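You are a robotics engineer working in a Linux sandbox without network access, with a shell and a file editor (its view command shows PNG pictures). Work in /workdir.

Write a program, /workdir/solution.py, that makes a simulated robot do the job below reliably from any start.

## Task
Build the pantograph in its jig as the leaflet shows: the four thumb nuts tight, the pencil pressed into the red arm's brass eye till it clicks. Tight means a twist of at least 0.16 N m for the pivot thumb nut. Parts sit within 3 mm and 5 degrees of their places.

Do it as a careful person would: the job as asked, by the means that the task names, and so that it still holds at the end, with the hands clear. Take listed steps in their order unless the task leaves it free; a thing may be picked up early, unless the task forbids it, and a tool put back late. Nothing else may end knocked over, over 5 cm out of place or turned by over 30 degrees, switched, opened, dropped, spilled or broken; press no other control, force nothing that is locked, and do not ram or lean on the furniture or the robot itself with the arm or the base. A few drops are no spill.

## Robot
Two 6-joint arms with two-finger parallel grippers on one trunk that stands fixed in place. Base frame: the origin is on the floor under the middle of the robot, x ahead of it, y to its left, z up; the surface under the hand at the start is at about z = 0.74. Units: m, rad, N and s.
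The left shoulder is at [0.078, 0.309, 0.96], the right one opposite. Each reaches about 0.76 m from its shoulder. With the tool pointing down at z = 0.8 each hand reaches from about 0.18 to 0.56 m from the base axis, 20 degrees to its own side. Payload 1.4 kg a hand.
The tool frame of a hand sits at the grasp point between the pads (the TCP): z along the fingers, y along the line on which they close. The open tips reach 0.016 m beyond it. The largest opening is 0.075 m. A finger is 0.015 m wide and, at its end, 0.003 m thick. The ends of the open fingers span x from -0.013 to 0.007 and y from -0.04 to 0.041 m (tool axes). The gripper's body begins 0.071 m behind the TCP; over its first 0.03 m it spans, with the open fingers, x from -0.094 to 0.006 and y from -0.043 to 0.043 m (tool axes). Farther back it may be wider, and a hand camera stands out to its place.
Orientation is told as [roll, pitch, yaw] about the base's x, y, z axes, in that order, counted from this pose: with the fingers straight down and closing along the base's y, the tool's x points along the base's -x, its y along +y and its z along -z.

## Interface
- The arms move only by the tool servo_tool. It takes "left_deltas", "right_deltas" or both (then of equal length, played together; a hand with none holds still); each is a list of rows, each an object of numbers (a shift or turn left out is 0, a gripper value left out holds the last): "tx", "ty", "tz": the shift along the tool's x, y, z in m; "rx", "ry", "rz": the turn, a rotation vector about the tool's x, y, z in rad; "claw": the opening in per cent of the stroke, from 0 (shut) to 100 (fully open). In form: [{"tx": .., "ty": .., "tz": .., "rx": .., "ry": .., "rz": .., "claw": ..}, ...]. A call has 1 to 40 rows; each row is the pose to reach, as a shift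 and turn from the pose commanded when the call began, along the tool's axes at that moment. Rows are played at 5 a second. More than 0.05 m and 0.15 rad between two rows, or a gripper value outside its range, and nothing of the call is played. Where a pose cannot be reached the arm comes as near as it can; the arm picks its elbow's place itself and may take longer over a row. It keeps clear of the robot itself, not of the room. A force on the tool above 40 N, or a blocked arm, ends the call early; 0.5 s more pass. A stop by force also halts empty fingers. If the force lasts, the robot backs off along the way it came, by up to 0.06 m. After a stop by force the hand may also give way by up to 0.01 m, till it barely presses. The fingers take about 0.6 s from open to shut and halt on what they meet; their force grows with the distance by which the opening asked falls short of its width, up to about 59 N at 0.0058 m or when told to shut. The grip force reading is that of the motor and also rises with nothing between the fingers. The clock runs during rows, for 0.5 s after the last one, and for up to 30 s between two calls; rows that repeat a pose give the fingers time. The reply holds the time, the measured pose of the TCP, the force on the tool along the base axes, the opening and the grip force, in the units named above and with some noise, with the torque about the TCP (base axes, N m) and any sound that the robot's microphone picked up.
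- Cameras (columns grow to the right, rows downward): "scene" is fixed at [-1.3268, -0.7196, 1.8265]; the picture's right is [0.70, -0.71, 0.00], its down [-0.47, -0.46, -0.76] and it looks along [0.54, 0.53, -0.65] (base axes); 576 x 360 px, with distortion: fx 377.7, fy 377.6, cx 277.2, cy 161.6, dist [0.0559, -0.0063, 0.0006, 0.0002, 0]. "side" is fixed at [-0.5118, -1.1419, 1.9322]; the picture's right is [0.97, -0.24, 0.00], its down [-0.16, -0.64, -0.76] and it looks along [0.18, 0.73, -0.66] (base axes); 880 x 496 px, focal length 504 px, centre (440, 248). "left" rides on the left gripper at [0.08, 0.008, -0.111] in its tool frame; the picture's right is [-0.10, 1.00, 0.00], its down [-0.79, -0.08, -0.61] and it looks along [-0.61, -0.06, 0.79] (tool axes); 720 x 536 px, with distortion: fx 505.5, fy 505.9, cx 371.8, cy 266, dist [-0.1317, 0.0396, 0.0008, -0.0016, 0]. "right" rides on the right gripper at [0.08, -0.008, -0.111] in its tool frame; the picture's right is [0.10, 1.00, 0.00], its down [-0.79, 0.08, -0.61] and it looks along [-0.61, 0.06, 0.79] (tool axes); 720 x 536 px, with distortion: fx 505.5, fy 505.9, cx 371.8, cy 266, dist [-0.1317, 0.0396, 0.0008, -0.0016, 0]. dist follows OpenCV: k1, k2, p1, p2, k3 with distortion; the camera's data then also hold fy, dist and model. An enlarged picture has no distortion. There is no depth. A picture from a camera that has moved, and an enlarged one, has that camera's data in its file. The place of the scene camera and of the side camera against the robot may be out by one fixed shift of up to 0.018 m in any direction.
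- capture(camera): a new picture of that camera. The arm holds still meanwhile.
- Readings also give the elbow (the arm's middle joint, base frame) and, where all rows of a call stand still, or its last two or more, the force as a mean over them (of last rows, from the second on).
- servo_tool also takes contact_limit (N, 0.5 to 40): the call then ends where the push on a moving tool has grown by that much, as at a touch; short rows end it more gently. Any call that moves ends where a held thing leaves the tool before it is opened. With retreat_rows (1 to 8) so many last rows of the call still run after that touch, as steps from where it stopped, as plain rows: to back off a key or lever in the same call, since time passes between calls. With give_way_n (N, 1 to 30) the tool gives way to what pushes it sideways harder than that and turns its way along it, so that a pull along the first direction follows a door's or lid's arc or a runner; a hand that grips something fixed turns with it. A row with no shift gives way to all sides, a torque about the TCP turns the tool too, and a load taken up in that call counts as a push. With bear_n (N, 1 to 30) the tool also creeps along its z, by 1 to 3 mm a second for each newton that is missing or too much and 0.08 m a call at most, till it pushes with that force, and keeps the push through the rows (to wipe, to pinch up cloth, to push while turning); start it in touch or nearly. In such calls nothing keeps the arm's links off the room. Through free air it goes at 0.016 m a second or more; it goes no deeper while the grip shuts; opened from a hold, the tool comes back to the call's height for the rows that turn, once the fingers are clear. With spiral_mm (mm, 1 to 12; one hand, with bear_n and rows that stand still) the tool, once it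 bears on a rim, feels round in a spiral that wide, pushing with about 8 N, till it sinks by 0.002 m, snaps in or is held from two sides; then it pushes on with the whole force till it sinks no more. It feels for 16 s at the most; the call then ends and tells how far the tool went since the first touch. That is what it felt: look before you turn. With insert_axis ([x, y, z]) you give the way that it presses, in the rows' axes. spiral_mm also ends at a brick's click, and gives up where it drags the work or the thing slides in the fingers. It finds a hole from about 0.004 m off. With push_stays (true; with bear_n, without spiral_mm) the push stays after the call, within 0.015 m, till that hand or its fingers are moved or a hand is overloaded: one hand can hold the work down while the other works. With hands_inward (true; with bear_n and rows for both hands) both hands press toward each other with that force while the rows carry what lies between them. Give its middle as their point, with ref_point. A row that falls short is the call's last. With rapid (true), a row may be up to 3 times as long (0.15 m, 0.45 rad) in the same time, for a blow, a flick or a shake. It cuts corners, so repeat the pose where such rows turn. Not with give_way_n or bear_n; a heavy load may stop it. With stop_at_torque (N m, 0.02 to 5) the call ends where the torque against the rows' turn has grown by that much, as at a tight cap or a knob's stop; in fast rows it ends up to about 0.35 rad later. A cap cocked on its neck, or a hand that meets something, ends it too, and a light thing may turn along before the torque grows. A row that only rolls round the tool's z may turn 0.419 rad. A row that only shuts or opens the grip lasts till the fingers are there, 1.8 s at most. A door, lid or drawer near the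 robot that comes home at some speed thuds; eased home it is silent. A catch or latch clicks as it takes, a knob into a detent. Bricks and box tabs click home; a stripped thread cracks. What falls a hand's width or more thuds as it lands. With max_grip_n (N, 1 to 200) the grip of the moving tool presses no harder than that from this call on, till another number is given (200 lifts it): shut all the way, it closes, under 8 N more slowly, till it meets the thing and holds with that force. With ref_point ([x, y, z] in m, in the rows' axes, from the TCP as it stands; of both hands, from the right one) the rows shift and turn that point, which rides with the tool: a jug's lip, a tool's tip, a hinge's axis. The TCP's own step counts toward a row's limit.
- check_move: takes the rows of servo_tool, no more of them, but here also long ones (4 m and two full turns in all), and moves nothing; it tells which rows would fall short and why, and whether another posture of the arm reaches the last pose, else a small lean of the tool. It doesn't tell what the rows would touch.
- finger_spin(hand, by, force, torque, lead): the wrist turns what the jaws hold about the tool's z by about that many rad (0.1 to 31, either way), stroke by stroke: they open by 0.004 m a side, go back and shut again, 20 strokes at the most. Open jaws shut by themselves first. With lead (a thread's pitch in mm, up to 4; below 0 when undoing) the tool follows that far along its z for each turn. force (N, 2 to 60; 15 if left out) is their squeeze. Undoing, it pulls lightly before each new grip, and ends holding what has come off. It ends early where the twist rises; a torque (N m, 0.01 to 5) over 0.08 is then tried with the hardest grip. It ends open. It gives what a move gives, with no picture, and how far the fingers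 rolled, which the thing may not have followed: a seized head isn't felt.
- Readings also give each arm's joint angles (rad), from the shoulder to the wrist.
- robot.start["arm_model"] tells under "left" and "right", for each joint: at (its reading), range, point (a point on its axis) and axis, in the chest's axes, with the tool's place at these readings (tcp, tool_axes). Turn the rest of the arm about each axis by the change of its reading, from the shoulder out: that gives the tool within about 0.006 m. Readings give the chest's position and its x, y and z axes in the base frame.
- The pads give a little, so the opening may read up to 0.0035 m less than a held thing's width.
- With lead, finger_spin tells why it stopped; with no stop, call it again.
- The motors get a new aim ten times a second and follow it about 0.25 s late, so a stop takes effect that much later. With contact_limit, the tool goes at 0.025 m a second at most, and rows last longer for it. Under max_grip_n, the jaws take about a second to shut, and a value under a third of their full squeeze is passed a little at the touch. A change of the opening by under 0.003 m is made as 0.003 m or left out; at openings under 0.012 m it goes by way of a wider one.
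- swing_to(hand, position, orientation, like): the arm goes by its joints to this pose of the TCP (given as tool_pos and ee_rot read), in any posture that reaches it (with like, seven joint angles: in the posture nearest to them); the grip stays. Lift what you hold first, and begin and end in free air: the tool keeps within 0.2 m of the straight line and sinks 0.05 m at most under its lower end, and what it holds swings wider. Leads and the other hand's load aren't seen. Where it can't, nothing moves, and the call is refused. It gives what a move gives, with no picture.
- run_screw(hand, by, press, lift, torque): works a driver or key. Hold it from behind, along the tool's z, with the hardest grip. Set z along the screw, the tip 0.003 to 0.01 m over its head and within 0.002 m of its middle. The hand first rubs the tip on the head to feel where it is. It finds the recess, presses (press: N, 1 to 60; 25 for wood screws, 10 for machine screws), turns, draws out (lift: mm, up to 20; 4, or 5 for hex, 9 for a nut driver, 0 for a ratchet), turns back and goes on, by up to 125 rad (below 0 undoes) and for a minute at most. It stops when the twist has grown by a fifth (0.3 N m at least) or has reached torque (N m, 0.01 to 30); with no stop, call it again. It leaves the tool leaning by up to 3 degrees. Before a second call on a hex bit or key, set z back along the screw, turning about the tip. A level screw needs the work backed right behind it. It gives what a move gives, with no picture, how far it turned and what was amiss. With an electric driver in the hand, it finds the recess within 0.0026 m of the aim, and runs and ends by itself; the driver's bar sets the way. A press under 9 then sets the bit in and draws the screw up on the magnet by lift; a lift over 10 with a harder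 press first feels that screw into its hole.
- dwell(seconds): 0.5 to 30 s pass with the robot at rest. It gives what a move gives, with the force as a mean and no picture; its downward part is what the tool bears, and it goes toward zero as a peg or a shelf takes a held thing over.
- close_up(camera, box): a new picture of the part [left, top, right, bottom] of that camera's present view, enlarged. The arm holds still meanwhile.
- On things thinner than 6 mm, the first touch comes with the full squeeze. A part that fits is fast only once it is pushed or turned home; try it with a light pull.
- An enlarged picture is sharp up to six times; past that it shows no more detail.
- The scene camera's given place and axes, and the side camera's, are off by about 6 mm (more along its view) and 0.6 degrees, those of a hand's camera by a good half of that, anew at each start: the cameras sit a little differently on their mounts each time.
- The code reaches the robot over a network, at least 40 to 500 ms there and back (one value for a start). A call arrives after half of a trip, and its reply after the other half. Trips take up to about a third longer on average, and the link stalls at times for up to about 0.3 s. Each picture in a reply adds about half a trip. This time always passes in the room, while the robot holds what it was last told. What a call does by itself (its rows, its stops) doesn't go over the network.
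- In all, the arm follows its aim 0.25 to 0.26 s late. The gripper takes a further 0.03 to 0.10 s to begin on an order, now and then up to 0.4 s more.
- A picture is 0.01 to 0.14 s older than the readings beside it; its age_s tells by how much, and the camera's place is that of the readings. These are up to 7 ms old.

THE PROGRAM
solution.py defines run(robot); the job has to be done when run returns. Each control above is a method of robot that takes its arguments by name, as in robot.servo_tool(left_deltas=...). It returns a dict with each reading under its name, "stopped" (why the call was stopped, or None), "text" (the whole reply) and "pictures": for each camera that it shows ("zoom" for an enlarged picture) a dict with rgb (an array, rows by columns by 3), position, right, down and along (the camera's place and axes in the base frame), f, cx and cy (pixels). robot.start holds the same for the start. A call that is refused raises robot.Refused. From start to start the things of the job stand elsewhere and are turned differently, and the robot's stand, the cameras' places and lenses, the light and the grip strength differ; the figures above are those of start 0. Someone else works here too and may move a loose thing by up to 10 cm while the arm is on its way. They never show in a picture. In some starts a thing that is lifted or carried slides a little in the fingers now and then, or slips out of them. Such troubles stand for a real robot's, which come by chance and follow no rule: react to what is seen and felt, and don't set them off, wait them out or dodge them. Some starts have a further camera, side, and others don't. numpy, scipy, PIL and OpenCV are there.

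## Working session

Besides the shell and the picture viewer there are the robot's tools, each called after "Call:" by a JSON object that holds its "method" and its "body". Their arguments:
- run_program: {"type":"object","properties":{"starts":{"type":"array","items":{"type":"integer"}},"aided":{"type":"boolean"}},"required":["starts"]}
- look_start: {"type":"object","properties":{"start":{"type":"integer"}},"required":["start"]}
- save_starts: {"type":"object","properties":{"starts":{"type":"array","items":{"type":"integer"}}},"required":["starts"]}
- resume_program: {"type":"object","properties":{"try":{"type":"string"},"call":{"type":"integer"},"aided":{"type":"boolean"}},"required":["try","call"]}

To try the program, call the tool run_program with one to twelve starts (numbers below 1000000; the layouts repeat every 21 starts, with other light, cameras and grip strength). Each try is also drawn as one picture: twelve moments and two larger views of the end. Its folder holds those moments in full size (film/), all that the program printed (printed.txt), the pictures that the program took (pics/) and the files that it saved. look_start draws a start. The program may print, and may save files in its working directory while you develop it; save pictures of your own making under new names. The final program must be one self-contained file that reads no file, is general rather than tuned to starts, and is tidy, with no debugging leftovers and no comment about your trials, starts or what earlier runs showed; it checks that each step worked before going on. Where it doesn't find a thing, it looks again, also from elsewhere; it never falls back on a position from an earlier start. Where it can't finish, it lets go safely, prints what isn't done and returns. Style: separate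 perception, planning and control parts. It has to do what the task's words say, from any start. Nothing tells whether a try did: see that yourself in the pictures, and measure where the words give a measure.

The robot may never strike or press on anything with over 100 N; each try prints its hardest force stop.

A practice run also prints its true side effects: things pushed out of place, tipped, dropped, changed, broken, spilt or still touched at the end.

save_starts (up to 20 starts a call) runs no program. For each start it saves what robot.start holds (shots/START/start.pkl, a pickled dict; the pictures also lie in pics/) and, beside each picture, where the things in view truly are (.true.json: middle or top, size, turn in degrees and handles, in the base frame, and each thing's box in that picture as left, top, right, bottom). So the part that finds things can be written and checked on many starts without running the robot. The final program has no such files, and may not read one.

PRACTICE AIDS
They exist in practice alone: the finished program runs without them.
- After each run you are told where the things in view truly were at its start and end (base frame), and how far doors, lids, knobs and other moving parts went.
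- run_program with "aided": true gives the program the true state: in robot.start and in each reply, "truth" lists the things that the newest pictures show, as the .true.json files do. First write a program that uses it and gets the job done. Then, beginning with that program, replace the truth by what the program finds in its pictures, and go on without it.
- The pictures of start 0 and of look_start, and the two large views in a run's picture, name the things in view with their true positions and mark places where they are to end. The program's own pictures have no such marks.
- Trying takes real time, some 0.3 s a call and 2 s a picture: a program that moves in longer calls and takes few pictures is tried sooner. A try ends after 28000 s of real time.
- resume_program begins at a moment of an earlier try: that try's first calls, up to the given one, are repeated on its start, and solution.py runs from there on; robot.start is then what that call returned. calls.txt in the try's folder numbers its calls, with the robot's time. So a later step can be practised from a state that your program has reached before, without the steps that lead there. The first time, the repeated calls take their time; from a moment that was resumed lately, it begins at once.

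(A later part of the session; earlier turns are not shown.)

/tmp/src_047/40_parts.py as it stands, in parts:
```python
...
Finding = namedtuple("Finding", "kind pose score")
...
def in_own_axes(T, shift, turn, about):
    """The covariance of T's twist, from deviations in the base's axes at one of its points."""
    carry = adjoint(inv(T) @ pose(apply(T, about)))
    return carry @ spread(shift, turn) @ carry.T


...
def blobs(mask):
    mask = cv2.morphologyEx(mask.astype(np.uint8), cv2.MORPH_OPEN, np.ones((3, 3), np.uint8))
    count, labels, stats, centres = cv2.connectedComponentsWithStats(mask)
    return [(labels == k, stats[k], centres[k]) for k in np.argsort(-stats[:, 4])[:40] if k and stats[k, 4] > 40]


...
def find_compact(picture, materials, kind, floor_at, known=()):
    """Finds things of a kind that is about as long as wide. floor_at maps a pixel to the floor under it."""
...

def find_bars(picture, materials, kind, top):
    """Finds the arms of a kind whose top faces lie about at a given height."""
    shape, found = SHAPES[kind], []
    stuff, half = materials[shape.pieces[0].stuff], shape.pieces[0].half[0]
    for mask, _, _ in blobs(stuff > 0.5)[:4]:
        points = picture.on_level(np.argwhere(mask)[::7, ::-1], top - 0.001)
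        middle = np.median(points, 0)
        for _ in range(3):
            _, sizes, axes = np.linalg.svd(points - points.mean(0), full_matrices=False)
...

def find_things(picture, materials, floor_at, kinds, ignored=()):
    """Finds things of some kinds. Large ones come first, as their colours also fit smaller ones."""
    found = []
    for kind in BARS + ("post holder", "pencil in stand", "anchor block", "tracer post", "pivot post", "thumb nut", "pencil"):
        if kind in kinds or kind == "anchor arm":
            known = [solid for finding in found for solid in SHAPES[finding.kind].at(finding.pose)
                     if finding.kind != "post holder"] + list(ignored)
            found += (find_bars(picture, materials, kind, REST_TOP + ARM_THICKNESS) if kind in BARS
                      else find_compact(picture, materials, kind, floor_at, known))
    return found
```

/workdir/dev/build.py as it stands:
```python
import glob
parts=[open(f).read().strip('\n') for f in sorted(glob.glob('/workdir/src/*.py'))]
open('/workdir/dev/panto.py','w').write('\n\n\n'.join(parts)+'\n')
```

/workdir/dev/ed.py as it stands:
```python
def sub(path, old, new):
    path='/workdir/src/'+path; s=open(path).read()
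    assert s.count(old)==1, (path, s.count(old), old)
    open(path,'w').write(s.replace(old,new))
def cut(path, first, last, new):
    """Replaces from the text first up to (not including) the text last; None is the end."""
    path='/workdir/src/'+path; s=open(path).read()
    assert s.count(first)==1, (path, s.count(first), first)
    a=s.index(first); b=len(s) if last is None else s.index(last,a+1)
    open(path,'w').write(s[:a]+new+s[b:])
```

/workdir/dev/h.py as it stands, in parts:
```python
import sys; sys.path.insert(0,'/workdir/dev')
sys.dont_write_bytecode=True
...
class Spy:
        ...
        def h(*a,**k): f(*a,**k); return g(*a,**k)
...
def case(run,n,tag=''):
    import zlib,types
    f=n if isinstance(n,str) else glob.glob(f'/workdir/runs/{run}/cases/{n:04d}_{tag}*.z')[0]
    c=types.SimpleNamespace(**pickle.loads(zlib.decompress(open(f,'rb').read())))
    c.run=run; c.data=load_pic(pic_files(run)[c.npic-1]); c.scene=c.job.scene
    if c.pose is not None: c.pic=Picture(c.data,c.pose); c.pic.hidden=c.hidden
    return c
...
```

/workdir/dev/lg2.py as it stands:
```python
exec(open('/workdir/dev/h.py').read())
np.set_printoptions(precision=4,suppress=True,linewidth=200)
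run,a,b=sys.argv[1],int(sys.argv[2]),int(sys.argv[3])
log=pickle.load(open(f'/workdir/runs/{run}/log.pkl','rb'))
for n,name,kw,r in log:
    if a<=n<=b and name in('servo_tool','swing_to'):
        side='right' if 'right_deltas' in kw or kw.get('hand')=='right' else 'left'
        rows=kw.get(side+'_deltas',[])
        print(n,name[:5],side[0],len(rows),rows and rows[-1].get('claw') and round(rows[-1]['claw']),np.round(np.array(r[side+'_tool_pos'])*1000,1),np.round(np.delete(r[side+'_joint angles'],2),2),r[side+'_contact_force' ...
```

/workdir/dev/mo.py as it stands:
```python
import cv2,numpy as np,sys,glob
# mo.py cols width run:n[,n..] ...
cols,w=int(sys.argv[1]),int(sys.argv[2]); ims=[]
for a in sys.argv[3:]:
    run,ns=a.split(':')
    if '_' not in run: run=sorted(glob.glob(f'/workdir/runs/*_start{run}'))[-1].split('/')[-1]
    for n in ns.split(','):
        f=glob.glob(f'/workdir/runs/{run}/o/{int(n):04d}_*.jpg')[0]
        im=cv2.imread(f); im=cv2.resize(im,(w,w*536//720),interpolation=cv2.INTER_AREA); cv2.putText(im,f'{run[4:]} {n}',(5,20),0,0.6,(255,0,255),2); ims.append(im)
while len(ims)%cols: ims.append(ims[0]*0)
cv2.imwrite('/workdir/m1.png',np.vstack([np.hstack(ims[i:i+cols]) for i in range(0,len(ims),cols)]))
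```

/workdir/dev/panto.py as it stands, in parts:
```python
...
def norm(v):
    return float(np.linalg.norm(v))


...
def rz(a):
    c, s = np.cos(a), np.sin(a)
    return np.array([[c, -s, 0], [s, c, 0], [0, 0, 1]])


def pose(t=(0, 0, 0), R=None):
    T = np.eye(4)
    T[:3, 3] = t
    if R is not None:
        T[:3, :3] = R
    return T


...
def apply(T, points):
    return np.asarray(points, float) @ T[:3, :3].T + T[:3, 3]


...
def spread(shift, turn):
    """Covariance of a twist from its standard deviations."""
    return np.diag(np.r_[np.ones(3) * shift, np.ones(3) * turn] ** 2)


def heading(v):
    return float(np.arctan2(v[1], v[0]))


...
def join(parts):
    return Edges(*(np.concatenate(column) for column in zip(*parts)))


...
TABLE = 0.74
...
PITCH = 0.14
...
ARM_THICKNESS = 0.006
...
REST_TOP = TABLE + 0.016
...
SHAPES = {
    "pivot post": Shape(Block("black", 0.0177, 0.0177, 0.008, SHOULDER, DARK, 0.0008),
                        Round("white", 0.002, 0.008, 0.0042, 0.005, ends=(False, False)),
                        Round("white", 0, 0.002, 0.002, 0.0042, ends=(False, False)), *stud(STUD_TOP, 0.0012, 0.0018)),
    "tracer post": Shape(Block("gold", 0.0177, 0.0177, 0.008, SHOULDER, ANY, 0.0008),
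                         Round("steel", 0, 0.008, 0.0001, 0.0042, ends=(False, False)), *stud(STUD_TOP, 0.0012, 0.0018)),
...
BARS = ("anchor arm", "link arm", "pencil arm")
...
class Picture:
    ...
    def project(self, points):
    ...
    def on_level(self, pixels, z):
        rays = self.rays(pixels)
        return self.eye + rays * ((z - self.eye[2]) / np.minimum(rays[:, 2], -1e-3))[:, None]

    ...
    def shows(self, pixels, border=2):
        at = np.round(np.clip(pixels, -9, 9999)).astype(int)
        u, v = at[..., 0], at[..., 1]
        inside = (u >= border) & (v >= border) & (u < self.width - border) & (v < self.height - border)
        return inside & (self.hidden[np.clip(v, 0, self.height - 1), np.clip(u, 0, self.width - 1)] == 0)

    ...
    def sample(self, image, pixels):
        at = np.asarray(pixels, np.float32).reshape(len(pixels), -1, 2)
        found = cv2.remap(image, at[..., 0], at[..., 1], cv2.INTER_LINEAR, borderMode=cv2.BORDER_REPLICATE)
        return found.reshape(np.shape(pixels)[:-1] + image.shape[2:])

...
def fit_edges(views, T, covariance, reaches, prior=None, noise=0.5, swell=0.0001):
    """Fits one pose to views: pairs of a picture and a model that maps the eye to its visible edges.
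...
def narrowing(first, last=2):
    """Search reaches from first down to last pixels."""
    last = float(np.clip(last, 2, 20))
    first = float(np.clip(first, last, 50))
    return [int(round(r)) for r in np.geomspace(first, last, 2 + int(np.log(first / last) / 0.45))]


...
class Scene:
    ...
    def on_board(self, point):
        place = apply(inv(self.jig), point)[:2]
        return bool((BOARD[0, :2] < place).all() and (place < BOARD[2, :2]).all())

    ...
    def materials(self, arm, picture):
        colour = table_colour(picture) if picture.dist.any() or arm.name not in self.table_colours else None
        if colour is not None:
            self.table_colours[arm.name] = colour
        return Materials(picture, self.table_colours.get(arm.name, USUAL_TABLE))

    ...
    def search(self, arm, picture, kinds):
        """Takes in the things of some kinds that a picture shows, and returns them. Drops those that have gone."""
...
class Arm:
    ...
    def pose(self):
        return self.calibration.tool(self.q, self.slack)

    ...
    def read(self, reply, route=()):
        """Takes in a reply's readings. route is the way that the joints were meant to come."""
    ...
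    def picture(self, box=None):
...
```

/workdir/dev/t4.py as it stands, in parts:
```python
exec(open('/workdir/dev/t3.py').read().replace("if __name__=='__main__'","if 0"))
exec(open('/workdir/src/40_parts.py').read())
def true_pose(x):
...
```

```bash
cd /workdir; python dev/lg2.py 047_start33 444 470 | cut -c1-200; python dev/lg2.py 047_start33 586 598 | cut -c1-200
```

```text
445 servo l 2 None [421.    8.9 823.4] [0.75 0.84 1.24 1.03 2.03 1.47] [-0.2, 0.0, 1.8] 0.0171 
447 servo l 2 None [420.3   7.4 815.8] [0.76 0.85 1.26 1.   2.03 1.48] [0.6, -0.3, 1.5] 0.0171 
448 servo l 1 None [422.1   6.5 815.1] [0.76 0.85 1.26 0.98 2.03 1.48] [0.1, 0.4, -0.4] 0.0171 
449 servo l 1 None [422.2   7.2 815.5] [0.75 0.85 1.26 0.98 2.03 1.48] [-0.1, -0.7, -0.2] 0.0171 
450 servo l 1 None [422.3   7.4 815.5] [0.75 0.85 1.26 0.98 2.03 1.48] [0.4, -1.3, -0.1] 0.0171 
451 servo l 5 None [420.4   7.7 809.8] [0.76 0.86 1.26 0.99 2.03 1.48] [-1.3, 0.4, 1.6] 0.0171 
452 servo l 5 None [421.9   8.5 808.7] [0.75 0.87 1.27 0.98 2.03 1.48] [-0.3, -0.9, 8.5] 0.0171 
453 servo l 8 None [420.3   7.6 829.3] [0.76 0.84 1.23 1.04 2.03 1.48] [0.3, -0.7, -2.2] 0.0171 
454 servo l 2 None [420.8   8.  823.5] [0.75 0.85 1.23 1.03 2.02 1.48] [0.7, -0.6, 1.1] 0.0171 
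456 servo l 2 None [420.1   6.8 816.1] [0.76 0.85 1.27 0.99 2.02 1.48] [1.7, -1.1, 0.9] 0.0171 
457 servo l 1 None [420.6   6.3 816.2] [0.76 0.85 1.27 0.99 2.03 1.48] [0.4, 0.3, 0.4] 0.0171 
458 servo l 1 None [421.3   6.9 816.6] [0.76 0.85 1.27 0.99 2.03 1.48] [-2.2, 3.3, -1.2] 0.0171 
459 servo l 1 None [422.6   5.8 816.7] [0.76 0.85 1.27 0.98 2.03 1.48] [0.2, -1.0, 0.2] 0.0171 
460 servo l 5 None [421.3   8.1 809.3] [0.75 0.87 1.27 0.98 2.03 1.48] [0.1, 0.7, 0.7] 0.0171 
461 servo l 4 None [421.5   8.2 808.8] [0.75 0.87 1.27 0.98 2.03 1.48] [-0.1, 0.5, 8.1] 0.0171 
462 servo l 8 None [420.3   7.5 829.1] [0.76 0.84 1.23 1.04 2.03 1.48] [1.1, 0.4, -2.2] 0.0171 
463 servo l 2 None [420.7   8.  823.4] [0.75 0.85 1.24 1.03 2.02 1.48] [-0.2, -0.2, 1.6] 0.0171 
465 servo l 2 None [422.    6.9 817.6] [0.75 0.85 1.26 0.99 2.02 1.47] [0.3, -0.7, 1.1] 0.0171 
466 servo l 1 None [422.8   6.2 818.3] [0.75 0.85 1.26 0.99 2.03 1.48] [-0.4, 1.0, 0.1] 0.0171 
467 servo l 1 None [424.1   6.7 818.7] [0.75 0.85 1.26 0.99 2.04 1.48] [-0.1, 1.7, -0.2] 0.0171 
468 servo l 1 None [424.2   6.8 818.7] [0.75 0.85 1.26 0.99 2.04 1.48] [0.9, -0.1, -1.3] 0.0171 
469 servo l 5 None [421.9   8.9 809.4] [0.76 0.87 1.26 0.99 2.04 1.48] [-2.2, 2.7, 2.0] 0.0171 
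470 servo l 4 None [422.8   9.3 808.5] [0.75 0.87 1.26 0.98 2.04 1.47] [-0.1, -1.2, 7.2] 0.0171 
587 servo l 3 None [426.1   9.8 823.6] [0.52 1.03 0.95 1.24 1.38 1.24] [-0.2, -0.5, 0.8] 0.0171 
588 servo l 1 None [425.9  10.4 823.3] [0.51 1.03 0.95 1.24 1.38 1.24] [-1.9, -0.3, -0.4] 0.0171 
589 servo l 1 None [427.9  10.  823. ] [0.51 1.03 0.96 1.23 1.38 1.24] [2.4, -0.7, 0.0] 0.0171 
590 servo l 1 None [428.6  10.  823.1] [0.51 1.03 0.95 1.23 1.38 1.24] [0.8, 0.0, 0.7] 0.0171 
591 servo l 1 None [428.   10.3 823.2] [0.51 1.03 0.95 1.23 1.38 1.24] [-0.6, -0.5, -0.4] 0.0171 
592 servo l 1 None [428.4  10.2 823.1] [0.51 1.03 0.95 1.23 1.38 1.24] [-1.6, 0.4, -0.6] 0.0171 
593 servo l 1 None [428.2  10.  823.2] [0.51 1.03 0.95 1.23 1.38 1.24] [-1.3, 0.6, -0.4] 0.0171 
594 servo l 1 None [428.2   9.1 823.6] [0.51 1.03 0.95 1.23 1.37 1.24] [0.6, -0.3, 0.3] 0.0171 
595 servo l 1 None [427.9   9.6 823.6] [0.51 1.03 0.95 1.23 1.37 1.24] [0.8, -0.7, 0.0] 0.0171 
596 servo l 5 None [425.8  10.4 816. ] [0.51 1.05 0.95 1.23 1.37 1.24] [-1.2, 1.4, -0.4] 0.0171 
597 servo l 4 None [425.5  10.8 806.2] [0.51 1.06 0.97 1.2  1.38 1.24] [-0.3, 0.0, 1.0] 0.0171 
598 servo l 9 None [426.2  10.9 794.1] [0.51 1.09 0.96 1.19 1.38 1.24] [-4.9, 3.4, 1.0] 0.0171 
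```

```bash
cd /workdir; dev/pl 047_start37 '/STEP left nut/,/STEP right nut/' 110 | grep -v "twists" | head -50; for r in runs/047_*; do python - "$r" <<'EOF'
import sys,re
r=sys.argv[1]; out=[]; cur=None
for l in open(r+'/printed.txt'):
    m=re.search(r'pick (thumb nut|link arm|anchor arm|pencil arm|pencil in stand) \S+ (\w+) final.*-> \[.*\] L(\d+)',l)
    if m: cur=[m[1][:8],m[2][0],m[3],0]; out.append(cur)
    elif 'STEP' in l or 'REGROUP' in l or 'seated' in l: cur=None
    elif cur and '  work' in l: cur[3]+=1
print(r[14:],' '.join(f'{a}/{b}{c}:{n}' for a,b,c,n in out))
EOF
done
```

```text
[559 1160s] STEP left nut
[563 1172s]  pick thumb nut 0.74 right final 3.5 0.026  [ 427 -357  758] L47 y-0 -> [498 158 804] L46 y45 
[566 1180s]   measure thumb nut 0.79 84 [-2.1  2.  -1.1] [ 429.7 -354.5  738.9] yaw 3 tilt 0.3
[574 1194s]   hold 0.75 87 [-1.7  0.2  1.3] [ 0.2 -1.1 -0.2] 0.0244
[577 1197s]   hold 0.77 87 [-1.9  0.2  1.6] [ 0.2 -1.1 -0.2] 0.0244
[584 1208s]   work [107.   89.3  36.4] tilt 0.6 [-0.7, -0.1, 4.8] 
[588 1212s]   hold 0.76 87 [-2.   0.3  1.9] [ 0.1 -1.1 -0.1] 0.0244
[597 1225s]   work [105.4  88.5  36.8] tilt 0.7 [-4.0, -4.9, 5.3] 
[601 1229s]   hold 0.74 87 [-1.9  0.2  1.6] [ 0.1 -1.1 -0.1] 0.0244
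[604 1235s]   work [107.7  91.2  37.2] tilt 0.4 [-1.2, -0.6, 5.1] 
[608 1239s]   hold 0.75 87 [-2.   0.3  1.8] [ 0.1 -1.2 -0.1] 0.0244
[611 1246s]   work [104.6  87.6  35.1] tilt 0.6 [-2.4, -2.2, 5.2] 
[615 1250s]   hold 0.72 87 [-2.1  0.3  1.9] [ 0.1 -1.2 -0.2] 0.0244
[620 1258s]   work [105.4  89.7  36.2] tilt 0.5 [-2.3, -1.6, 4.3] 
[624 1262s]   hold 0.75 87 [-1.9  0.2  1.7] [ 0.1 -1.  -0.1] 0.0244
[629 1271s]   work [107.9  89.   36.7] tilt 0.3 [-0.9, -0.5, 4.4] 
[633 1275s]   hold 0.72 87 [-2.   0.3  1.8] [ 0.1 -1.4 -0.1] 0.0244
[636 1282s]   work [106.7  90.2  36.5] tilt 0.4 [-0.6, -0.4, 5.1] 
[640 1286s]   hold 0.8 87 [-2.1  0.3  1.9] [ 0. -1. -0.] 0.0244
[647 1297s]   work [109.2  92.   35.9] tilt 0.3 [-0.1, 0.2, 4.8] 
[651 1301s]   hold 0.76 87 [-2.   0.2  1.9] [-0.  -1.2  0. ] 0.0242
[658 1312s]   work [105.   86.9  34.4] tilt 0.1 [-3.2, -3.9, 3.8] 
[662 1316s]   hold 0.7 87 [-2.   0.2  1.8] [-0.1 -1.3  0.1] 0.0242
[665 1322s]   work [106.9  91.7  35.9] tilt 0.2 [-2.8, -3.0, 4.4] 
[669 1326s]   hold 0.74 87 [-2.   0.2  1.9] [-0.1 -1.2  0.1] 0.0242
[673 1334s]   work [106.5  87.   34.3] tilt 0.8 [-1.1, -2.8, 5.2] 
[677 1338s]   hold 0.74 87 [-2.   0.2  2. ] [-0.1 -1.3  0.1] 0.0242
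[683 1347s]   work [108.9  89.4  36.3] tilt 0.7 [-2.1, -1.7, 6.0] 
[687 1351s]   hold 0.74 87 [-2.   0.3  2. ] [-0.  -1.4  0. ] 0.0242
[692 1360s]   work [104.5  88.6  35.8] tilt 0.7 [-3.0, -2.2, 5.7] 
[696 1364s]   hold 0.7 87 [-2.   0.2  1.9] [-0.1 -1.4  0.1] 0.0242
[702 1374s]   work [107.1  89.2  36.6] tilt 0.4 [-1.6, -1.6, 5.4] 
left nut: the thumb nut does not go over its studs
[703 1376s] REGROUP [('right', 'thumb nut', 0.0242)]
[707 1381s]   hold 0.74 87 [-2.   0.3  1.9] [-0.1 -1.1  0.1] 0.0242
[708 1385s]   work [107.9   0.2   6.6] tilt 1.6 [-1.1, 0.3, 1.0] 
[710 1388s] STEP left nut
[714 1402s]  pick thumb nut 0.71 left final 2.1 0.026  [498  70 778] L9 y-30 -> [498 162 804] L10 y-15 
[718 1408s]   measure thumb nut 0.76 74 [-0.1  0.1  0.3] [499.9  69.2 760.3] yaw 1 tilt 1.5
[725 1418s]   hold 0.81 74 [-1.4 -0.4  0.9] [ 0.1 -0.4 -0. ] 0.0246
[728 1421s]   hold 0.81 74 [-1.5 -0.4  1. ] [ 0.2 -0.8 -0. ] 0.0246
[730 1426s]   work [106.8  89.3  36. ] tilt 0.2 [-1.5, 0.0, 5.4] 
[734 1430s]   hold 0.84 74 [-1.5 -0.4  1. ] [ 0.3 -0.8 -0.1] 0.0246
[738 1438s]   work [106.5  90.3  36.5] tilt 0.3 [-1.8, 0.5, 4.8] 
[742 1441s]   hold 0.78 74 [-1.5 -0.4  1.1] [ 0.4 -0.9 -0.1] 0.0246
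[749 1453s]   work [107.9  89.6  30.3] tilt 0.7 [-1.5, 0.4, 2.6] 
[753 1456s]   seated thumb nut 0.81 74 [-0.2  0.1  5.7]
[753 1456s]  strokes ('left', array([   0.,   69., -103.]))
[824 1664s]   seated thumb nut 0.61 74 [-0.2 -0.3  0.3]
[824 1664s] STEP right nut
33 anchor a/l20:4 link arm/l28:4 pencil a/r20:2 link arm/l28:14 link arm/l10:2 thumb nu/r35:2 thumb nu/r28:2 thumb nu/r10:3 thumb nu/r46:1 pencil i/r0:0 pencil i/r0:8
34 anchor a/l20:0 anchor a/l0:2 link arm/l20:14 link arm/l0:3 link arm/l0:0 link arm/l41:2
35 anchor a/l20:2 link arm/l28:2 pencil a/l50:2 link arm/l28:4 thumb nu/l35:3 thumb nu/r41:2 thumb nu/r20:1 thumb nu/r10:3 pencil i/r20:0 pencil i/r20:12
36 anchor a/l20:2 link arm/l28:3 pencil a/l46:2 link arm/l10:3 thumb nu/l41:1 thumb nu/l41:1 thumb nu/r35:2 thumb nu/r35:2 pencil i/r10:0 pencil i/r10:0 pencil i/r10:0 pencil i/r10:0
37 anchor a/l28:3 link arm/l28:2 pencil a/l41:6 link arm/l0:2 thumb nu/l35:1 thumb nu/r46:14 thumb nu/l10:3 thumb nu/r20:2 thumb nu/r20:3 pencil i/r0:0 pencil i/r0:12
38 
39 
40 anchor a/l20:2 link arm/l28:4 pencil a/r20:2 link arm/l20:2 thumb nu/r41:2 thumb nu/r28:6 thumb nu/r10:10 thumb nu/r20:1 pencil i/r0:7
41 
44 
46 
48 
```

```bash
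cd /workdir; dev/pl 047_start34 '/STEP yellow arm/,$' 150 | awk '!(/  hold|  work/ && (++n%4))' | head -90
```

```text
[428 672s] STEP yellow arm
[430 677s]  pick anchor arm 0.88 left final 4.3 0.018  [512 476 772] L20 y1 -> [471 289 790] L20 y-38 
[433 681s]   measure anchor arm 1.0 73 [-1.   0.1  1.1] [485.1 475.  757.2] yaw -179 tilt 0.5
yellow arm: the left arm was stopped: stopped in row 7 (left hand): the held thing left the tool
[439 690s] REGROUP [('left', 'anchor arm', 0.0)]
[440 691s] seek [485.1 475.  740. ]
[442 695s] STEP yellow arm
[444 699s]  pick anchor arm 0.72 left final 4.0 0.018  [514 377 771] L1 y-29 -> [473 287 790] L0 y-38 
[447 702s]   measure anchor arm 0.75 64 [-1.3  0.4  3.1] [487.2 391.5 759. ] yaw 150 tilt 1.8
[462 721s]   work [160.6  44.5  14.1] tilt 0.2 [2.1, -0.6, 5.4] 
[465 724s]   seated anchor arm 0.96 57 [-1.  -0.5  1.7]
[465 724s] STEP lower link
[467 728s]  pick link arm 0.84 left final 3.1 0.018  [454 514 768] L20 y1 -> [376 189 786] L20 y-38 
[470 732s]   measure link arm 0.94 112 [-0.1  0.1  0.2] [485.4 514.9 756. ] yaw -179 tilt 0.5
[485 752s]   hold 0.81 112 [ 0.9 -0.1  0.6] [ 0.2 -2.  -0.1] 0.0168
[506 774s]   hold 0.79 112 [ 1.2 -0.2  0.8] [ 0.2 -3.8 -0.2] 0.0168
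[522 793s]   hold 0.81 112 [ 0.9 -0.2  0.8] [ 0.2 -2.9 -0.2] 0.0168
[540 813s]   hold 0.63 112 [-0.3 -0.1  0.9] [ 0.  -1.2 -0.4] 0.0168
[558 834s]   hold 0.79 112 [ 0.1 -0.2  0.5] [ 0.1  1.  -0.1] 0.0168
[574 852s]   hold 0.63 112 [-0.9 -0.1  0.8] [ 0.   1.1 -0.4] 0.0168
[593 873s]   hold 0.68 112 [-0.8  0.1 -0.8] [-0.2  1.3 -0.5] 0.0168
lower link: the link arm does not go over its studs
[598 881s] REGROUP [('left', 'link arm', 0.0168)]
[604 892s] STEP lower link
[606 895s]  pick link arm 0.77 left final 3.9 0.018  [456 513 772] L1 y1 -> [378 187 790] L0 y-38 
[609 898s]   measure link arm 0.96 112 [ 0.8  1.2 -0.5] [485.5 514.9 755.3] yaw -179 tilt 0.3
[616 909s]   hold 0.75 91 [ 0.  -0.3  0.9] [-0.   0.7 -0.2] 0.0168
[637 930s]   work [ 52.3 -44.8  33.8] tilt 0.5 [-1.5, -0.1, 0.2] 
[642 936s]   seated link arm 0.65 98 [-0.  -0.5  2.7]
[642 936s]  press [ 23.  -19.3  22.7]
[647 945s]  press [ 84.3 -70.7  22.7]
[653 953s]   seated link arm 0.15 33 [0.1 0.1 5.6]
[655 956s]   seated link arm 0.33 98 [ 0.5 -0.3 -2.2]
[657 958s]   seated link arm 0.34 95 [ 0.2 -0.5 -2.2]
lower link: the link arm does not sit in its place
[657 958s] REGROUP [('left', None, 0.0749)]
[658 961s] STEP lower link
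[660 963s]  inspect: not seen link arm [400.9 168.6 779.7] True
[660 963s]  pick link arm 0.62 left final 2.0 0.018  [377 187 789] L0 y-38 -> [377 187 786] L0 y-38 
[663 967s]   measure link arm 0.28 97 [1.2 0.2 0.1] [402.1 168.8 776.8] yaw 142 tilt 0.2
lower link: the link arm is not where it was
[663 967s] REGROUP [('left', None, 0.0305)]
[664 970s] STEP lower link
[666 974s]  pick link arm 0.81 left final 5.2 0.018  [452 594 767] L41 y1 -> [375 189 785] L41 y-38 
[669 978s]   measure link arm 0.88 112 [ 1.3  0.2 -0.3] [485.8 594.8 755.5] yaw -179 tilt 0.2
[687 1000s]   work [ 53.3 -45.2  37.1] tilt 0.1 [-0.5, 1.2, 1.0] 
[692 1007s]   seated link arm 0.32 68 [-0.2 -0.3  3.7]
[694 1011s]   seated link arm 0.78 103 [0.3 1.  7.1]
[694 1011s]  press [ 23.  -19.3  27.1]
[699 1019s]  press [ 84.3 -70.7  27.1]
[705 1027s]   seated link arm 0.38 34 [0.  0.  8.5]
[707 1030s]   seated link arm 0.62 107 [ 1.5  1.5 11.4]
lower link: the link arm does not sit in its place
RESULT 1036s {'left': 3, 'yellow arm': 1, 'lower link': 4} undone ['lower link', 'red arm', 'upper link', 'far nut', 'left nut', 'right nut', 'tracer 
```

```bash
cd /workdir; python dev/mo.py 3 500 047_start34:485,558,642,653,655,657
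```

```text
(no output)
```

View /workdir/m1.png

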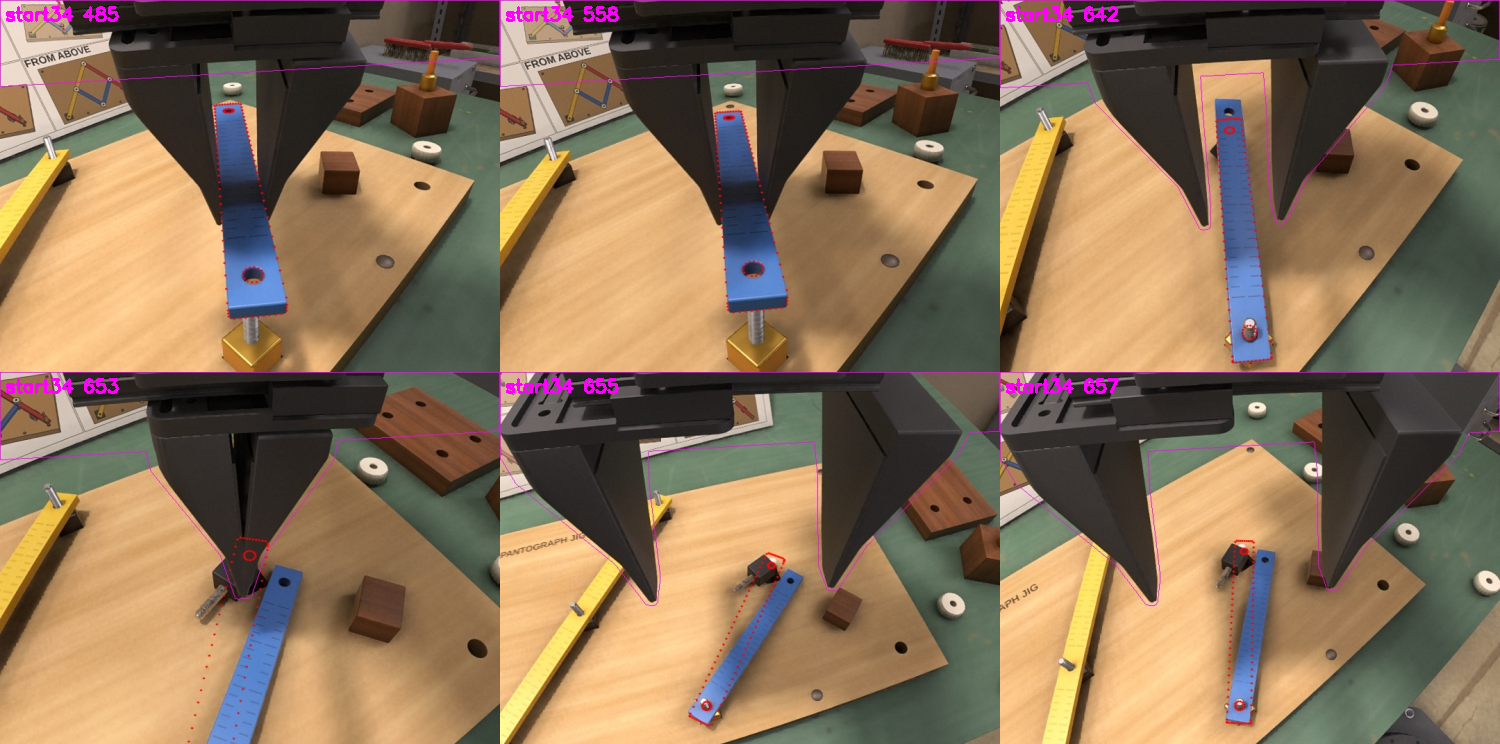

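```bash
cd /workdir; cat > /tmp/e3.py <<'EOF'
import sys; sys.path.insert(0,'/workdir/dev')
from ed import *
cut('40_parts.py','def find_bars(','def find_things(','''def guess_bar(picture, stuff, pixels, half, top):
    """The pose of a level arm with its top at a given height that covers some pixels, and the share of it that shows."""
    points = picture.on_level(pixels, top - 0.001)
    middle = np.median(points, 0)
    for _ in range(3):
        _, sizes, axes = np.linalg.svd(points - points.mean(0), full_matrices=False)
        aside = abs((points - middle) @ axes[1])
        points, middle = points[aside <= max(0.013, np.median(aside))], points.mean(0)
    length, width = sizes[:2] / np.sqrt(len(points))
    if length < 0.014 or not 0.003 < width < 0.009:
        return None
    axis = -axes[0] * np.sign(axes[0, 0])
    along = np.arange(-0.35, 0.35, 0.002)
    track = picture.project(middle + axis * along[:, None, None] + axes[1] * np.array([-0.0055, 0.0055])[:, None])
    profile = (2 * picture.sample(stuff, track).max(1) - 1) * picture.shows(track).all(1)
    apart = abs(along - along[:, None])
    score = (np.where(apart < half, 1, -1.0 * (apart < half + 0.02)) * profile).sum(1)
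    best = score.argmax()
    if (score > score[best] - 1.5).sum() > 8 or score[best] < 22:
        return None
    T = pose((middle + axis * along[best]) * (1, 1, 0) + Z * (top - ARM_THICKNESS), rz(heading(axis)))
    return T, score[best] * 0.001 / half


def refine_bar(picture, shape, T, reach, astray):
    """An arm that has gone astray may lie at any height and slope."""
    covariance = in_own_axes(T, (0.01, 0.01, 0.006 if astray else 0.0004), (0.01, 0.01, 0.2), shape.middle)
    covariance += astray * spread(0, (0.04, 0.1, 0))
    scale = picture.scale(T[:3, 3])
    return fit_edges([(picture, shape.edges)], T, covariance, narrowing(reach * scale, 3 * shape.roughness * scale))


def find_bars(picture, materials, kind):
    """Finds the arms of a kind. They lie on their rest, unless they fit clearly better elsewhere."""
    shape, found = SHAPES[kind], []
    stuff, half = materials[shape.pieces[0].stuff], shape.pieces[0].half[0]
    for mask, _, _ in blobs(stuff > 0.5)[:4]:
        options = []
        for k, bottom in enumerate((REST_TOP, *TABLE + np.arange(6) * 0.01)):
            guess = guess_bar(picture, stuff, np.argwhere(mask)[::7, ::-1], half, bottom + ARM_THICKNESS)
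            if guess:
                fit = refine_bar(picture, shape, guess[0], 0.003, astray=k > 0)
                if fit.support > 0.7 and TABLE - 0.006 < fit.pose[2, 3]:
                    options.append((fit.support - 0.12 * (k > 0), fit, guess[1]))
        if options:
            _, fit, share = max(options, key=lambda option: option[0])
            T = fit.pose
            if kind == "pencil arm":
                ends = picture.project(apply(T, [[(x, y, ARM_THICKNESS) for y in (-0.006, 0.006)] for x in (PITCH, -PITCH)]))
                red = (2 * picture.sample(stuff, ends).mean(1) - 1) * picture.shows(ends).all(1)
                T = T @ pose(R=rz(np.pi * (red[0] > red[1] + 0.5)))
            found.append(Finding(kind, T, fit.support * min(1.0, 0.5 + 0.6 * share)))
    return found


''')
sub('40_parts.py','''            found += (find_bars(picture, materials, kind, REST_TOP + ARM_THICKNESS) if kind in BARS
                      else find_compact(picture, materials, kind, floor_at, known))''','''            found += find_bars(picture, materials, kind) if kind in BARS else find_compact(picture, materials, kind, floor_at, known)''')
EOF
cp -r src /tmp/src_b4; python /tmp/e3.py; python dev/build.py
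cat > dev/h9.py <<'EOF'
"""bar detection on recorded pictures: h9.py glob part"""
exec(open('/workdir/dev/h.py').read())
import time
for R in sorted(glob.glob('/workdir/runs/'+sys.argv[1]))[int(sys.argv[2])::2]:
    run=R.split('/')[-1]
    for f in sorted(glob.glob(R+'/cases/*_se*.z')):
        c=case(run,f); S=c.scene
        if c.tag=='seated' and c.thing.kind not in BARS or c.tag=='search' and 'link arm' not in c.kinds: continue
        arm=next(a for a in c.job.arms if not a.parked); M=S.materials(arm,c.pic); t0=time.time(); out=[]
        for kind in BARS:
            for g in find_bars(c.pic,M,kind):
                if norm(g.pose[:3,3]-c.pic.eye)<0.5:
                    out.append(f"{kind[:4]} {g.score:.2f} z{g.pose[2,3]*1000:.0f} p{np.degrees(g.pose[2,0]):.0f} r{np.degrees(g.pose[2,1]):.0f}{'J' if S.on_board(g.pose[:3,3]) else ''}")
        if out or c.tag=='seated': print(run[4:],c.n,c.tag,getattr(c,'thing',None) and c.thing.kind[:4],round(time.time()-t0,1),' | '.join(out),flush=True)
EOF
(python dev/h9.py '047_start3[3-7]' 0 > /tmp/a0.txt & python dev/h9.py '047_start3[3-7]' 1 > /tmp/a1.txt; wait); cat /tmp/a0.txt /tmp/a1.txt | cut -c6-160
```

```text
33 31 search None 0.4 anch 0.72 z756 p0 r-0 | link 0.87 z756 p1 r-0 | link 0.89 z746 p-5 r-2 | penc 0.77 z756 p0 r-0
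33 49 search None 0.3 anch 0.58 z756 p0 r-0 | link 0.89 z756 p0 r-0 | link 0.76 z757 p-6 r-2
33 67 search None 0.4 anch 0.71 z756 p-0 r0 | link 0.92 z756 p0 r-0 | link 0.81 z756 p0 r0 | penc 0.79 z756 p0 r0
33 284 search None 0.4 anch 0.75 z756 p0 r-0 | link 0.77 z756 p0 r-0 | link 0.94 z745 p-4 r-2 | penc 0.69 z756 p-0 r0
33 327 seated anch 0.2 anch 0.62 z776 p0 r-0J
33 346 seated anch 0.1 anch 0.55 z777 p1 r-0J
33 348 search None 0.2 link 0.79 z756 p0 r-0 | penc 0.74 z756 p0 r-0
33 387 seated link 0.3 anch 0.58 z772 p-0 r-1J | link 0.85 z773 p-0 r-0J
33 389 search None 0.2 link 0.90 z756 p0 r0 | penc 0.74 z756 p0 r0
33 408 search None 0.3 anch 0.90 z774 p0 r-0J | link 0.90 z768 p-1 r-0J | penc 0.84 z756 p-0 r0J
33 429 seated penc 0.4 penc 0.74 z780 p0 r0J
33 433 search None 0.2 anch 0.80 z775 p-0 r-0J | link 0.81 z756 p1 r0
33 574 search None 0.2 anch 0.81 z775 p0 r-1J | link 0.83 z756 p1 r-0
33 601 seated link 0.2 anch 0.51 z774 p-1 r-1J
35 31 search None 0.5 anch 0.95 z756 p-0 r0 | link 0.89 z756 p0 r-0 | link 0.91 z756 p-0 r-0 | penc 0.99 z757 p0 r-0
35 49 search None 0.6 anch 0.92 z756 p-0 r0 | link 0.93 z756 p0 r-0 | link 0.96 z756 p0 r0 | penc 0.98 z756 p0 r-0
35 262 search None 0.4 link 0.85 z756 p0 r-0 | link 0.83 z748 p-3 r-2 | penc 0.97 z756 p0 r0
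35 281 seated anch 0.4 anch 0.69 z775 p0 r0J
35 283 search None 0.5 anch 0.71 z746 p0 r1J | link 0.89 z756 p0 r-0 | link 0.81 z756 p0 r-0 | penc 0.96 z756 p-0 r0
35 307 seated link 0.4 link 0.82 z774 p-0 r-0J
35 309 search None 0.3 link 0.77 z756 p0 r-0 | penc 1.00 z756 p-0 r0
35 332 seated penc 0.4 anch 0.72 z746 p1 r7J | penc 0.73 z781 p-1 r-0J
35 334 search None 0.2 link 0.91 z756 p0 r-0
35 372 seated link 0.5 penc 0.69 z779 p0 r0J
37 31 search None 0.3 anch 0.72 z756 p-0 r-0 | link 0.81 z746 p-3 r1 | link 0.66 z756 p-0 r0 | penc 0.90 z756 p-0 r-0
37 49 search None 0.2 link 0.77 z756 p1 r-0 | link 0.62 z756 p-0 r0
37 51 search None 0.1 anch 0.50 z740 p2 r1
37 67 search None 0.3 anch 0.75 z756 p-1 r-0 | link 0.87 z743 p-5 r2 | link 0.75 z752 p-0 r-3
37 300 search None 0.3 anch 0.74 z756 p0 r0 | link 0.84 z756 p1 r0 | link 0.93 z739 p-1 r-1
37 330 seated anch 0.2 anch 0.64 z774 p0 r-1J
37 332 search None 0.3 link 0.84 z756 p1 r-0 | link 0.82 z738 p-7 r1 | penc 0.85 z756 p-0 r0
37 357 seated link 0.4 anch 0.62 z774 p0 r-1J | link 0.84 z774 p-0 r1J
37 359 search None 0.2 link 0.83 z741 p-5 r2 | penc 0.91 z756 p-0 r-0
37 415 seated penc 0.5 anch 0.89 z747 p-3 r10J | link 0.53 z759 p-8 r-0J | link 0.51 z783 p3 r1J | penc 0.73 z778 p0 r-1J
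37 417 search None 0.1 link 0.74 z756 p0 r0
37 437 seated link 0.3 anch 0.52 z747 p-10 r-1J | penc 0.63 z781 p-2 r-1J
34 31 search None 0.3 link 0.77 z755 p-0 r-0 | link 0.95 z746 p-1 r0 | penc 0.90 z756 p-0 r-0
34 33 search None 0.1 anch 0.73 z756 p-0 r-0
34 41 search None 0.3 anch 0.80 z789 p1 r5J
34 49 search None 0.4 anch 1.00 z756 p0 r0 | link 0.86 z746 p-3 r-0 | link 0.57 z744 p-1 r-1 | penc 0.85 z756 p-0 r-0
34 51 search None 0.1 anch 0.76 z756 p0 r-0
34 67 search None 0.4 link 0.86 z756 p0 r-0 | link 0.71 z756 p0 r0 | penc 0.86 z757 p0 r-1
34 430 search None 0.4 anch 0.98 z756 p0 r0 | link 0.90 z745 p-4 r-2 | link 0.74 z756 p-0 r-0 | penc 0.88 z756 p0 r-0
34 442 search None 0.5 anch 0.95 z756 p-1 r-2J | link 0.81 z750 p-1 r-1 | link 0.69 z744 p-4 r-0 | penc 0.97 z756 p0 r-0
34 444 search None 0.4 anch 0.89 z763 p1 r-0J | link 0.85 z756 p0 r-0 | penc 0.92 z756 p0 r-0
34 465 seated anch 0.1 
34 467 search None 0.3 link 0.91 z756 p0 r-0 | link 0.88 z756 p0 r0 | penc 0.86 z756 p-0 r-0
34 606 search None 0.3 link 0.84 z756 p0 r-0 | link 0.80 z756 p0 r0 | penc 0.90 z756 p0 r0
34 642 seated link 0.2 anch 0.67 z776 p0 r0J
34 653 seated link 0.2 anch 0.61 z774 p-0 r-0J | link 0.98 z763 p6 r0J
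34 655 seated link 0.2 anch 0.76 z776 p1 r0J | link 0.83 z756 p1 r0J
34 657 seated link 0.1 link 0.86 z756 p2 r-0J
34 660 search None 0.2 link 0.89 z756 p1 r-0J
34 666 search None 0.2 link 0.92 z756 p0 r-0 | penc 0.98 z756 p0 r-0
34 692 seated link 0.3 anch 0.64 z782 p2 r0J | link 0.91 z777 p1 r-0J
34 694 seated link 0.2 anch 0.72 z776 p1 r-0J
34 705 seated link 0.2 anch 0.62 z770 p-1 r-1J
34 707 seated link 0.2 anch 0.79 z777 p1 r-0J
36 31 search None 0.3 anch 0.88 z756 p-0 r0 | link 1.00 z756 p0 r-0 | penc 0.89 z756 p-0 r0
36 49 search None 0.1 link 0.92 z756 p-0 r0
36 51 search None 0.1 anch 0.43 z747 p5 r2
36 318 search None 0.3 anch 1.00 z756 p0 r-0 | link 0.99 z756 p1 r-0 | penc 0.75 z756 p0 r-0
36 338 seated anch 0.2 anch 0.75 z775 p0 r-0J
36 340 search None 0.2 link 0.92 z756 p0 r-0 | penc 1.00 z756 p-0 r-0
36 342 search None 0.3 anch 0.68 z759 p5 r1J | link 0.87 z756 p0 r-0 | penc 1.00 z756 p-0 r0
36 379 seated link 0.4 anch 0.63 z777 p0 r0J | link 0.88 z775 p-1 r-1J
36 381 search None 0.2 link 0.82 z756 p0 r-0 | penc 1.00 z756 p0 r-0
36 405 seated penc 0.4 anch 0.93 z738 p-3 r8J | penc 0.69 z781 p-1 r-1J
36 407 search None 0.1 link 0.92 z756 p0 r-0
36 435 seated link 0.2 anch 0.49 z762 p-11 r-1J
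```

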